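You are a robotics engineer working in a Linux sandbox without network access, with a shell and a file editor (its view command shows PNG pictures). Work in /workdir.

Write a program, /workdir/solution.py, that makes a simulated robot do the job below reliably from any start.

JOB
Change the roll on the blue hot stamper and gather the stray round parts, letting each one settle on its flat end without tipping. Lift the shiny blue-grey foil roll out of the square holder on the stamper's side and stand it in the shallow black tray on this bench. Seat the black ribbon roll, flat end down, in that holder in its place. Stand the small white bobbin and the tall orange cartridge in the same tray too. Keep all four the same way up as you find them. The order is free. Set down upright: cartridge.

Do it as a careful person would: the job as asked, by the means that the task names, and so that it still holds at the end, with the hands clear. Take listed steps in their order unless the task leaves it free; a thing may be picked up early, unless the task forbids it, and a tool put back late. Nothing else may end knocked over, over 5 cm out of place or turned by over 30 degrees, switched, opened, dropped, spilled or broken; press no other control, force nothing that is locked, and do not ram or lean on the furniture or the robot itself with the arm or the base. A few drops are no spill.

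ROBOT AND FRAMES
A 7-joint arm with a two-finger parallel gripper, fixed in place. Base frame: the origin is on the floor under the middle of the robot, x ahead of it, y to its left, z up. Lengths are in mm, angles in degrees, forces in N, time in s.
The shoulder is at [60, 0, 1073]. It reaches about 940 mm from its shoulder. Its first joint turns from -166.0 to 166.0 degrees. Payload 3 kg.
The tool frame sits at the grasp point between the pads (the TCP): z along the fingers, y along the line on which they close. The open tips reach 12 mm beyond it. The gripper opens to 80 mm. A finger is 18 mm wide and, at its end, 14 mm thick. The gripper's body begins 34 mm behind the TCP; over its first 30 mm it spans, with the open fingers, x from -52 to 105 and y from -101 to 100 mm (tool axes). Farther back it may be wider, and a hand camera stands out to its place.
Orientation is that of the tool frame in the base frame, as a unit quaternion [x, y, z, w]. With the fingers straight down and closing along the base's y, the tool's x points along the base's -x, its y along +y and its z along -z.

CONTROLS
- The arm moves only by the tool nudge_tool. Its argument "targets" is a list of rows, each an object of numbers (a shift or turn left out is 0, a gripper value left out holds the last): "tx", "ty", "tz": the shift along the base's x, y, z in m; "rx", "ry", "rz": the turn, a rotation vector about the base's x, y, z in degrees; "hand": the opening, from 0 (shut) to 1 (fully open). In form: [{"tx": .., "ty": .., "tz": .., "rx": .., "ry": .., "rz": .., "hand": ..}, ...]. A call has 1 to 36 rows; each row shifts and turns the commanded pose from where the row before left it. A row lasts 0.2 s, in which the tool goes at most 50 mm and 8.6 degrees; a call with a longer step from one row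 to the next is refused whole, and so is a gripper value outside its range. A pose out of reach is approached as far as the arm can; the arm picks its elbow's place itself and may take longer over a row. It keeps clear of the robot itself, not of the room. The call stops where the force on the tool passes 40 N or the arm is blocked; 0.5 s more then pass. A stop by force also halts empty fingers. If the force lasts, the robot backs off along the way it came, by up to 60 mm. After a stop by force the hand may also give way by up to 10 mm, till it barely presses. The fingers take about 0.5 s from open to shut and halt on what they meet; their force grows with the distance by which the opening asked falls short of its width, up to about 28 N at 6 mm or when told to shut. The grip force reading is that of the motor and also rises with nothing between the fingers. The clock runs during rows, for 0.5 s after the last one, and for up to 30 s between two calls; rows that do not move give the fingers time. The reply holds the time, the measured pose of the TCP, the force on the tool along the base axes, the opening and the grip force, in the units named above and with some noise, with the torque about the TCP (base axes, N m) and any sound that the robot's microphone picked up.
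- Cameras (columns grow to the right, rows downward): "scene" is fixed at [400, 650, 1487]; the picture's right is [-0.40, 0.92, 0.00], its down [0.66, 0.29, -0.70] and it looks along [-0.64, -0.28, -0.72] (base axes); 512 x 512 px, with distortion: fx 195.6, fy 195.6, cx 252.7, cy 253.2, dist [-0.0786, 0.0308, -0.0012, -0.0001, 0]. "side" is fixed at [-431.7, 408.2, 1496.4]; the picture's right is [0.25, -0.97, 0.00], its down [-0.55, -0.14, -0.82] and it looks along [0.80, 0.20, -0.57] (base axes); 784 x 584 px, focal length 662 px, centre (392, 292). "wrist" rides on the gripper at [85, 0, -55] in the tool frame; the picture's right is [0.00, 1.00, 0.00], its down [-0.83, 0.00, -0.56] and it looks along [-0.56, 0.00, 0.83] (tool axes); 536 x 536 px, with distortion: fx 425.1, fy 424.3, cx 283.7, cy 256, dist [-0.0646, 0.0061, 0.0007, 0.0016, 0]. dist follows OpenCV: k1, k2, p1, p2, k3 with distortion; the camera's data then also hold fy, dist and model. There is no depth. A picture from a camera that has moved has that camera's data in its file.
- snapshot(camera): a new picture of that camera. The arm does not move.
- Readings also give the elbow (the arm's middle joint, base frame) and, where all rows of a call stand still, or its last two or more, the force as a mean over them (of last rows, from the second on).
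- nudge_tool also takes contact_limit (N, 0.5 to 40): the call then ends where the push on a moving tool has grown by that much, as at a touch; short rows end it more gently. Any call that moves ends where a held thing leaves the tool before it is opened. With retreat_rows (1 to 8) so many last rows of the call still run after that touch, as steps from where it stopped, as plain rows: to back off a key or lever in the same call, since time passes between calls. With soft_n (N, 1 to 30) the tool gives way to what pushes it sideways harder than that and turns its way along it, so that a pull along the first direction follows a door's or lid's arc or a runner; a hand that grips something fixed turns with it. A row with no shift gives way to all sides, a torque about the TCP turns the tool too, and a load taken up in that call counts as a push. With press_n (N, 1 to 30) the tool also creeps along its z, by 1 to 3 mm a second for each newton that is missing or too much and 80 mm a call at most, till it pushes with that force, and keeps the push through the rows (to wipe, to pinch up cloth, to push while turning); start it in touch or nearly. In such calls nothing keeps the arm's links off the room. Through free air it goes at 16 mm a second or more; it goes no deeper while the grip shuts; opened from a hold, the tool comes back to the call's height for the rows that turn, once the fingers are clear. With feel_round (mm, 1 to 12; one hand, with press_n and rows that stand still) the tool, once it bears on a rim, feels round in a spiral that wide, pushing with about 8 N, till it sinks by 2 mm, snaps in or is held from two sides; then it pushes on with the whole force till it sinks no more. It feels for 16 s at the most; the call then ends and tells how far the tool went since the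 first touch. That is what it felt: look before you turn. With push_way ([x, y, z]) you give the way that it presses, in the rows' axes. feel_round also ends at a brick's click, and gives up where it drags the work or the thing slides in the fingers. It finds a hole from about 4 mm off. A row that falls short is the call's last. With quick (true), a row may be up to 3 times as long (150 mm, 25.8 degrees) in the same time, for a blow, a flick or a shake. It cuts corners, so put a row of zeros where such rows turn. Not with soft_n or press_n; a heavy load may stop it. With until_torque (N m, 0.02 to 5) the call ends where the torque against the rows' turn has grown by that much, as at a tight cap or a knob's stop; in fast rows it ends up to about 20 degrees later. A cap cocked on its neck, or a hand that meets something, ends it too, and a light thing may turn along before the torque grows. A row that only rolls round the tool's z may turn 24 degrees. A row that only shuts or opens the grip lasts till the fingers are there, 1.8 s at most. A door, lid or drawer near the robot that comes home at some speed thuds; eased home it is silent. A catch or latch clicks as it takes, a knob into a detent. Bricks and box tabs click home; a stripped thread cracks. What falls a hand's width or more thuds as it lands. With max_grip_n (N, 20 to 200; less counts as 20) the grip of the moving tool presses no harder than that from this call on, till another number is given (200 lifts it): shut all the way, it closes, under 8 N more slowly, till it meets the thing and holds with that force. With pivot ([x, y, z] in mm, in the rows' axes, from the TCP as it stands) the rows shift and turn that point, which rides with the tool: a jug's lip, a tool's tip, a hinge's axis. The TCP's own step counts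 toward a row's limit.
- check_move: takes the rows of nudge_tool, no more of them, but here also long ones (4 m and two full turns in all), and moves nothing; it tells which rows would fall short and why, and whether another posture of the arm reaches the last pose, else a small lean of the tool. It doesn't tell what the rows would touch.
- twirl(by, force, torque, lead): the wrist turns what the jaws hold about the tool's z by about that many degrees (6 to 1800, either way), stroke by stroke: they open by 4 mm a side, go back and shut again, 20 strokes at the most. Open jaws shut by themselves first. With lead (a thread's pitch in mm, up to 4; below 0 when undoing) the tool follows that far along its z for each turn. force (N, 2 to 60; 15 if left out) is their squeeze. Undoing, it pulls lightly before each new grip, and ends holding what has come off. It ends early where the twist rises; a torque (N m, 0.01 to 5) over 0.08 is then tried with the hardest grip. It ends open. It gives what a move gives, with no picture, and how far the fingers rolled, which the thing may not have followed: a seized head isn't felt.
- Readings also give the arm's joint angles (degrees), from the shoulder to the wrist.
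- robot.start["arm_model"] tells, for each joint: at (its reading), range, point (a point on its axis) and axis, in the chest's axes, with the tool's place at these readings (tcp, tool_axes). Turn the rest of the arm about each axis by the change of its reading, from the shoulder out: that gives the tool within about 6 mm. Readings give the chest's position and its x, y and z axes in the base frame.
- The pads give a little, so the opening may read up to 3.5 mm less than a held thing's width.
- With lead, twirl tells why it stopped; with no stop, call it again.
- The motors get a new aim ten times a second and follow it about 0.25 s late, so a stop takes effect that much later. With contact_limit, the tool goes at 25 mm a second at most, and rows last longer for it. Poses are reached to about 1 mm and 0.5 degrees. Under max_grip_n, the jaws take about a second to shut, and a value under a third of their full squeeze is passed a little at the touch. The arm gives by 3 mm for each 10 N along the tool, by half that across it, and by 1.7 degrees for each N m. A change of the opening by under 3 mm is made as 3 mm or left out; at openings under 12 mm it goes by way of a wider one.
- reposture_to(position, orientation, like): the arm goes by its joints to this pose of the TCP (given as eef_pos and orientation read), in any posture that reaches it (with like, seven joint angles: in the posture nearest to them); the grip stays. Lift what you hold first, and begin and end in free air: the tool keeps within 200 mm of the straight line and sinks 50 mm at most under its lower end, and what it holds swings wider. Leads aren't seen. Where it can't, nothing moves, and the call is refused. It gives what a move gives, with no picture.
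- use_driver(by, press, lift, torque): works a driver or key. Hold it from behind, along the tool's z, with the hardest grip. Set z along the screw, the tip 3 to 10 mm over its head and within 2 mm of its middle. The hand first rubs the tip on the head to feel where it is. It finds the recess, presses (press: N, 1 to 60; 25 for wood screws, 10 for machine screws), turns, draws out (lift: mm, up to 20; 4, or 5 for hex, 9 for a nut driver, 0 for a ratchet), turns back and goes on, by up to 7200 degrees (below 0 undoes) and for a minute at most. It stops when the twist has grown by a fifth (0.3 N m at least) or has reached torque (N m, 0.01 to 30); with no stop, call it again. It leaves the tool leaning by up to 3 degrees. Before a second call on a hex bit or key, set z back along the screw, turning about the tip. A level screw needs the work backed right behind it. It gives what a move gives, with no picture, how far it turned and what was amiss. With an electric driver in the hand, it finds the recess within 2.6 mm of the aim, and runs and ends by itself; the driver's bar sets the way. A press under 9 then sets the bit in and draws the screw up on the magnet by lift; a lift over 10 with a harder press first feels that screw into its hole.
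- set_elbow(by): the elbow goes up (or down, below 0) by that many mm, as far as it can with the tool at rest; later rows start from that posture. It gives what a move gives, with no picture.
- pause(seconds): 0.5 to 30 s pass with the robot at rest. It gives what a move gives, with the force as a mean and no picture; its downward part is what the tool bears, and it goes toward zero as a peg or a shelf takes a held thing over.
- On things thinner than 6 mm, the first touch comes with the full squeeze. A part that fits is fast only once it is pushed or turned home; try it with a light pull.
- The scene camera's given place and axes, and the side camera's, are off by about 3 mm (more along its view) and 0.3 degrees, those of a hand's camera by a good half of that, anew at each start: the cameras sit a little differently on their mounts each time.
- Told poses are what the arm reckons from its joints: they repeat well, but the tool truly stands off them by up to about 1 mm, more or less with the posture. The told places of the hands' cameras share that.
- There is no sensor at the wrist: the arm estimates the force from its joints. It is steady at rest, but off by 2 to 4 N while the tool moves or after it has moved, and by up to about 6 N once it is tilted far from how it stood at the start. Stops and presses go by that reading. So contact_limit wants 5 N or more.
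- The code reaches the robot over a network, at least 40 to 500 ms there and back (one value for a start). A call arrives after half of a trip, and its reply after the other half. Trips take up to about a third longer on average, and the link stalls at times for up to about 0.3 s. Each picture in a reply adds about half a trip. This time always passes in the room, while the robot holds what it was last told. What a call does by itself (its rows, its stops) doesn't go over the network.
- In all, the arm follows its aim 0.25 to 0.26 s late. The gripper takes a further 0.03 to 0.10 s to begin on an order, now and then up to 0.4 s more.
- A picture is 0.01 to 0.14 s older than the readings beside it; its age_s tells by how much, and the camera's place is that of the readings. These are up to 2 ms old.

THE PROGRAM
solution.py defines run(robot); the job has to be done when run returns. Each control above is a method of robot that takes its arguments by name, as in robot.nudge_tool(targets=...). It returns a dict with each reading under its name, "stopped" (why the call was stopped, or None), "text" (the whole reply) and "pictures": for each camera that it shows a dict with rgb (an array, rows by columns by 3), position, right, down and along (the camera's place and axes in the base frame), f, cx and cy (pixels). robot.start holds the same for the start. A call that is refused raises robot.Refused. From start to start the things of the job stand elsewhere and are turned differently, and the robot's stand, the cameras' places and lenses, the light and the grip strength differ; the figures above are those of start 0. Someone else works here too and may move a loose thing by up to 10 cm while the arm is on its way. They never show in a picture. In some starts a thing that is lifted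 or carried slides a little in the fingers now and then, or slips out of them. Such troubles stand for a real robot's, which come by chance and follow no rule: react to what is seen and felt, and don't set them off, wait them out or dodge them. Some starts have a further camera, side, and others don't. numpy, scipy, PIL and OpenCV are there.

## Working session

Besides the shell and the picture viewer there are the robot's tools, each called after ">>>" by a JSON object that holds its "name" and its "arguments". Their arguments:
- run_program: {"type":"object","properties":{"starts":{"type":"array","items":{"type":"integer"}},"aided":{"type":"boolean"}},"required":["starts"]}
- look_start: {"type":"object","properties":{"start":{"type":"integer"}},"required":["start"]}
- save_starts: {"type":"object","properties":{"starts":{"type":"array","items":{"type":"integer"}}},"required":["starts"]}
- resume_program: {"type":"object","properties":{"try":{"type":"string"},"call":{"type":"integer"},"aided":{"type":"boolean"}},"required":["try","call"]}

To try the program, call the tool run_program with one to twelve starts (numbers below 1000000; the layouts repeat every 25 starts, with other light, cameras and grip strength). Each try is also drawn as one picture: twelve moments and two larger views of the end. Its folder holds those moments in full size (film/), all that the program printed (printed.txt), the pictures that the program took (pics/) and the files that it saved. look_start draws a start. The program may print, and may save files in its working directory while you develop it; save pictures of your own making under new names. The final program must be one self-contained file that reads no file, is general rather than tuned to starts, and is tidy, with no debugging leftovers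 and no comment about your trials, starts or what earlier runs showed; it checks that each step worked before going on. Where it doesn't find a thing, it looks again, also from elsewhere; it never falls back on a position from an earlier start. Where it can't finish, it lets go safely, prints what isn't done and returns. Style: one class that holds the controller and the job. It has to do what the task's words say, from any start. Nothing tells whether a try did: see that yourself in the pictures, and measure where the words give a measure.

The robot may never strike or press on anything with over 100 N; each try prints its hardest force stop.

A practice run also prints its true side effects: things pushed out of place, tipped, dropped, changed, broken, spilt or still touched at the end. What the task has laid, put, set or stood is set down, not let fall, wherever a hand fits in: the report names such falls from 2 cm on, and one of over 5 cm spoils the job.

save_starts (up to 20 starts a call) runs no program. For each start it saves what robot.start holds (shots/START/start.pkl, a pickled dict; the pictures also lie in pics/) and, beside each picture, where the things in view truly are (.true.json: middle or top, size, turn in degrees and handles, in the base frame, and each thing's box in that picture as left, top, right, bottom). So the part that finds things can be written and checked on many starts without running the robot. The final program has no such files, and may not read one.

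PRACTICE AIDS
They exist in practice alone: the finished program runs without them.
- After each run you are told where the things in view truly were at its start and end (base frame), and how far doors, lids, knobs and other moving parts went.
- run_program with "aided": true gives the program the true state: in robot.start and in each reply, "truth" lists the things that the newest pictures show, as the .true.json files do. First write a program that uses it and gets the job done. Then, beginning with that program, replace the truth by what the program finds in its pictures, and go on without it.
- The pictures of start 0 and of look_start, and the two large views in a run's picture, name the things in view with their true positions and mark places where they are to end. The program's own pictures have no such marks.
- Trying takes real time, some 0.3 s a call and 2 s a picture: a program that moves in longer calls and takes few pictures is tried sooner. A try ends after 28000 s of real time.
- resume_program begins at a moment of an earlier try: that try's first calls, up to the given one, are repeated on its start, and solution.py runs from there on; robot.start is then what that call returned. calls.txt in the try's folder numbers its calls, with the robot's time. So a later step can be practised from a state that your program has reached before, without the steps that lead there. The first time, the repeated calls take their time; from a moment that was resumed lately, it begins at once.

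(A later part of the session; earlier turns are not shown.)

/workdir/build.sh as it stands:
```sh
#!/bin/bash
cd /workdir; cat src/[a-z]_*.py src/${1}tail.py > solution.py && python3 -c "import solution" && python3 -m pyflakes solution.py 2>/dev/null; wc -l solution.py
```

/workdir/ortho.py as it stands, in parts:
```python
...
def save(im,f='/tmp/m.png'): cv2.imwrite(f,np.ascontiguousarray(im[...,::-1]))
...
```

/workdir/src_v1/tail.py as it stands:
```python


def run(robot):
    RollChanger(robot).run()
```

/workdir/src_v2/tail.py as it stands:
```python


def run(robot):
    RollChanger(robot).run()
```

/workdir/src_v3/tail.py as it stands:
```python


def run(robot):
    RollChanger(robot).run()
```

```bash
cd /workdir && head -5 solution.py && ./build.sh && cmp solution.py /tmp/final_b.py && cmp solution.py runs/029_start80/solution.py && cmp solution.py runs/029_start89/solution.py && echo "identical to tested build"; grep -nE "truth|open\(|pickle|Dev|dbg|TODO|start [0-9]|import " solution.py; grep -c "^class " solution.py; grep -n "^class " solution.py; awk 'length>100' solution.py | wc -l
```

```text
def run(robot):
    for cam in ("wrist", "scene"):
        r = robot.snapshot(camera=cam)
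        for t in r.get("truth") or []:
            if t["name"] in ("foil roll", "ribbon roll", "bobbin", "glue cartridge", "tray"):
1831 solution.py
identical to tested build
10:from collections import namedtuple
11:from contextlib import suppress
13:import cv2
14:import numpy as np
15:from scipy import ndimage
16:from scipy.spatial.transform import Rotation
2
150:class Setback(Exception):
198:class RollChanger:
0
```

```bash
cd /workdir && python3 - <<'EOF'
from PIL import Image, ImageDraw
ims=[]
for s in range(80,90):
    im=Image.open(f'runs/029_start{s}/film.png').convert('RGB')
    c=im.crop((760,600,1160,1000)); ImageDraw.Draw(c).text((4,4),str(s),fill=(255,0,0)); ims.append(c)
W=Image.new('RGB',(400*4,400*3))
for i,c in enumerate(ims): W.paste(c,(400*(i%4),400*(i//4)))
W.save('/tmp/ends.png')
EOF
```

```text
(no output)
```

View /tmp/ends.png

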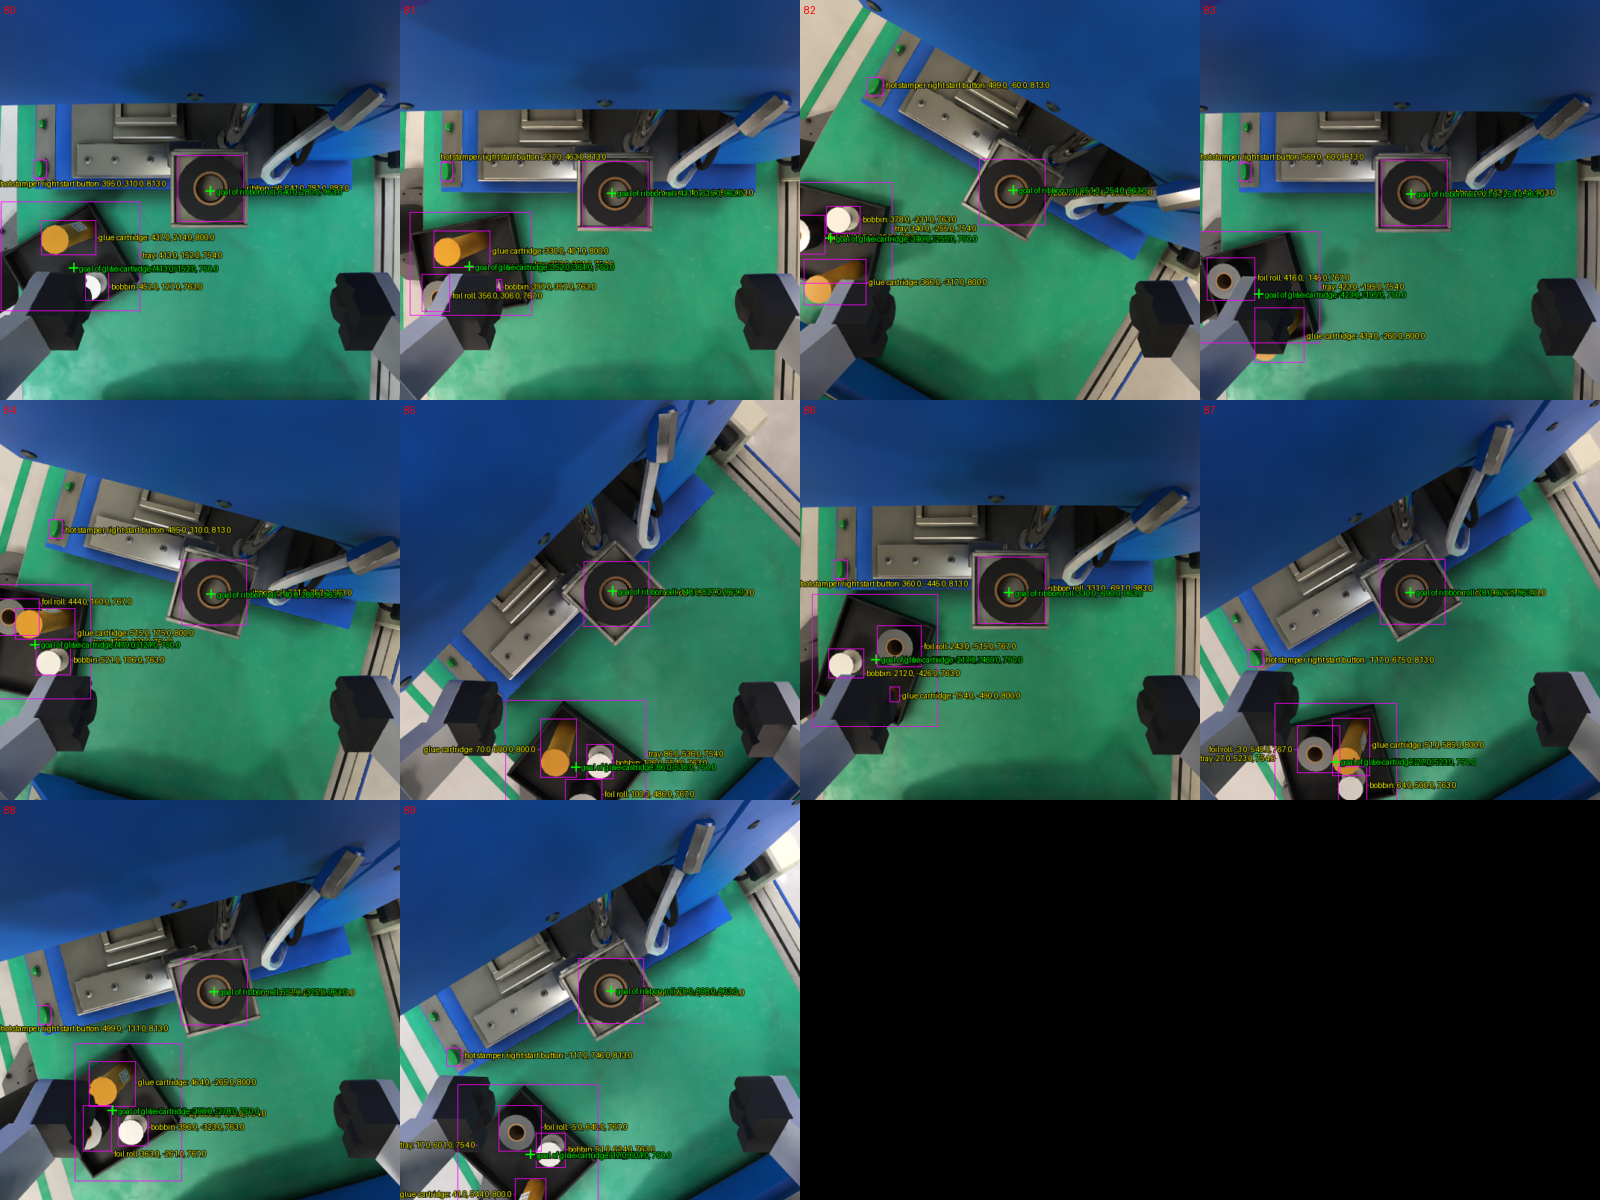

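```bash
cd /workdir && python3 - <<'EOF'
import numpy as np
E={80:((413,152,121),(395,103),(452,127),(437,214),(641,281),(640,280)),
81:((352,361,147),(356,306),(397,357),(330,401),(432,615),(431,615)),
82:((340,-255,-119),(305,-236),(378,-231),(366,-317),(649,-255),(651,-254)),
83:((423,-195,151),(416,-145),(380,-195),(434,-260),(723,-254),(721,-254)),
84:((479,121,4),(444,160),(521,106),(515,175),(741,282),(740,280)),
85:((86,536,52),(100,486),(126,554),(70,600),(149,827),(148,827)),
86:((217,-469,70),(243,-515),(212,-426),(154,-490),(331,-691),(330,-690)),
87:((27,523,-61),(-3,545),(64,500),(51,585),(79,827),(78,827)),
88:((398,-278,-116),(363,-261),(396,-323),(464,-265),(650,-325),(651,-325)),
89:((17,601,60),(-5,649),(51,624),(41,544),(79,898),(78,898))}
for s,(t,f,b,c,r,h) in E.items():
    a=np.radians(t[2]);R=np.array([[np.cos(a),-np.sin(a)],[np.sin(a),np.cos(a)]])
    g=[(np.array([71,81])-abs((np.array(p)-t[:2])@R)).min()-rad for p,rad in((f,28),(b,19.5),(c,18.5))]
    print(s,'gap to tray wall foil/bobbin/cartridge',np.round(g,1),'ribbon off holder centre',round(np.hypot(*np.subtract(r,h)),1))
EOF
cmp solution.py runs/029_start85/solution.py && echo final-in-place
```

```text
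80 gap to tray wall foil/bobbin/cartridge [10.3 10.  10. ] ribbon off holder centre 1.4
81 gap to tray wall foil/bobbin/cartridge [ 9.1 11.6 12.3] ribbon off holder centre 1.0
82 gap to tray wall foil/bobbin/cartridge [13.2 12.1  9.7] ribbon off holder centre 2.2
83 gap to tray wall foil/bobbin/cartridge [12.6 13.9 11. ] ribbon off holder centre 2.0
84 gap to tray wall foil/bobbin/cartridge [10.8 10.6 11.1] ribbon off holder centre 2.2
85 gap to tray wall foil/bobbin/cartridge [11.2 12.7 10.5] ribbon off holder centre 1.0
86 gap to tray wall foil/bobbin/cartridge [ 8.7 12.8 10.5] ribbon off holder centre 1.4
87 gap to tray wall foil/bobbin/cartridge [ 9.2 13.4  9.9] ribbon off holder centre 1.0
88 gap to tray wall foil/bobbin/cartridge [14.1 10.2  8.9] ribbon off holder centre 1.0
89 gap to tray wall foil/bobbin/cartridge [ 9.9 14.6 13.2] ribbon off holder centre 1.0
final-in-place
```

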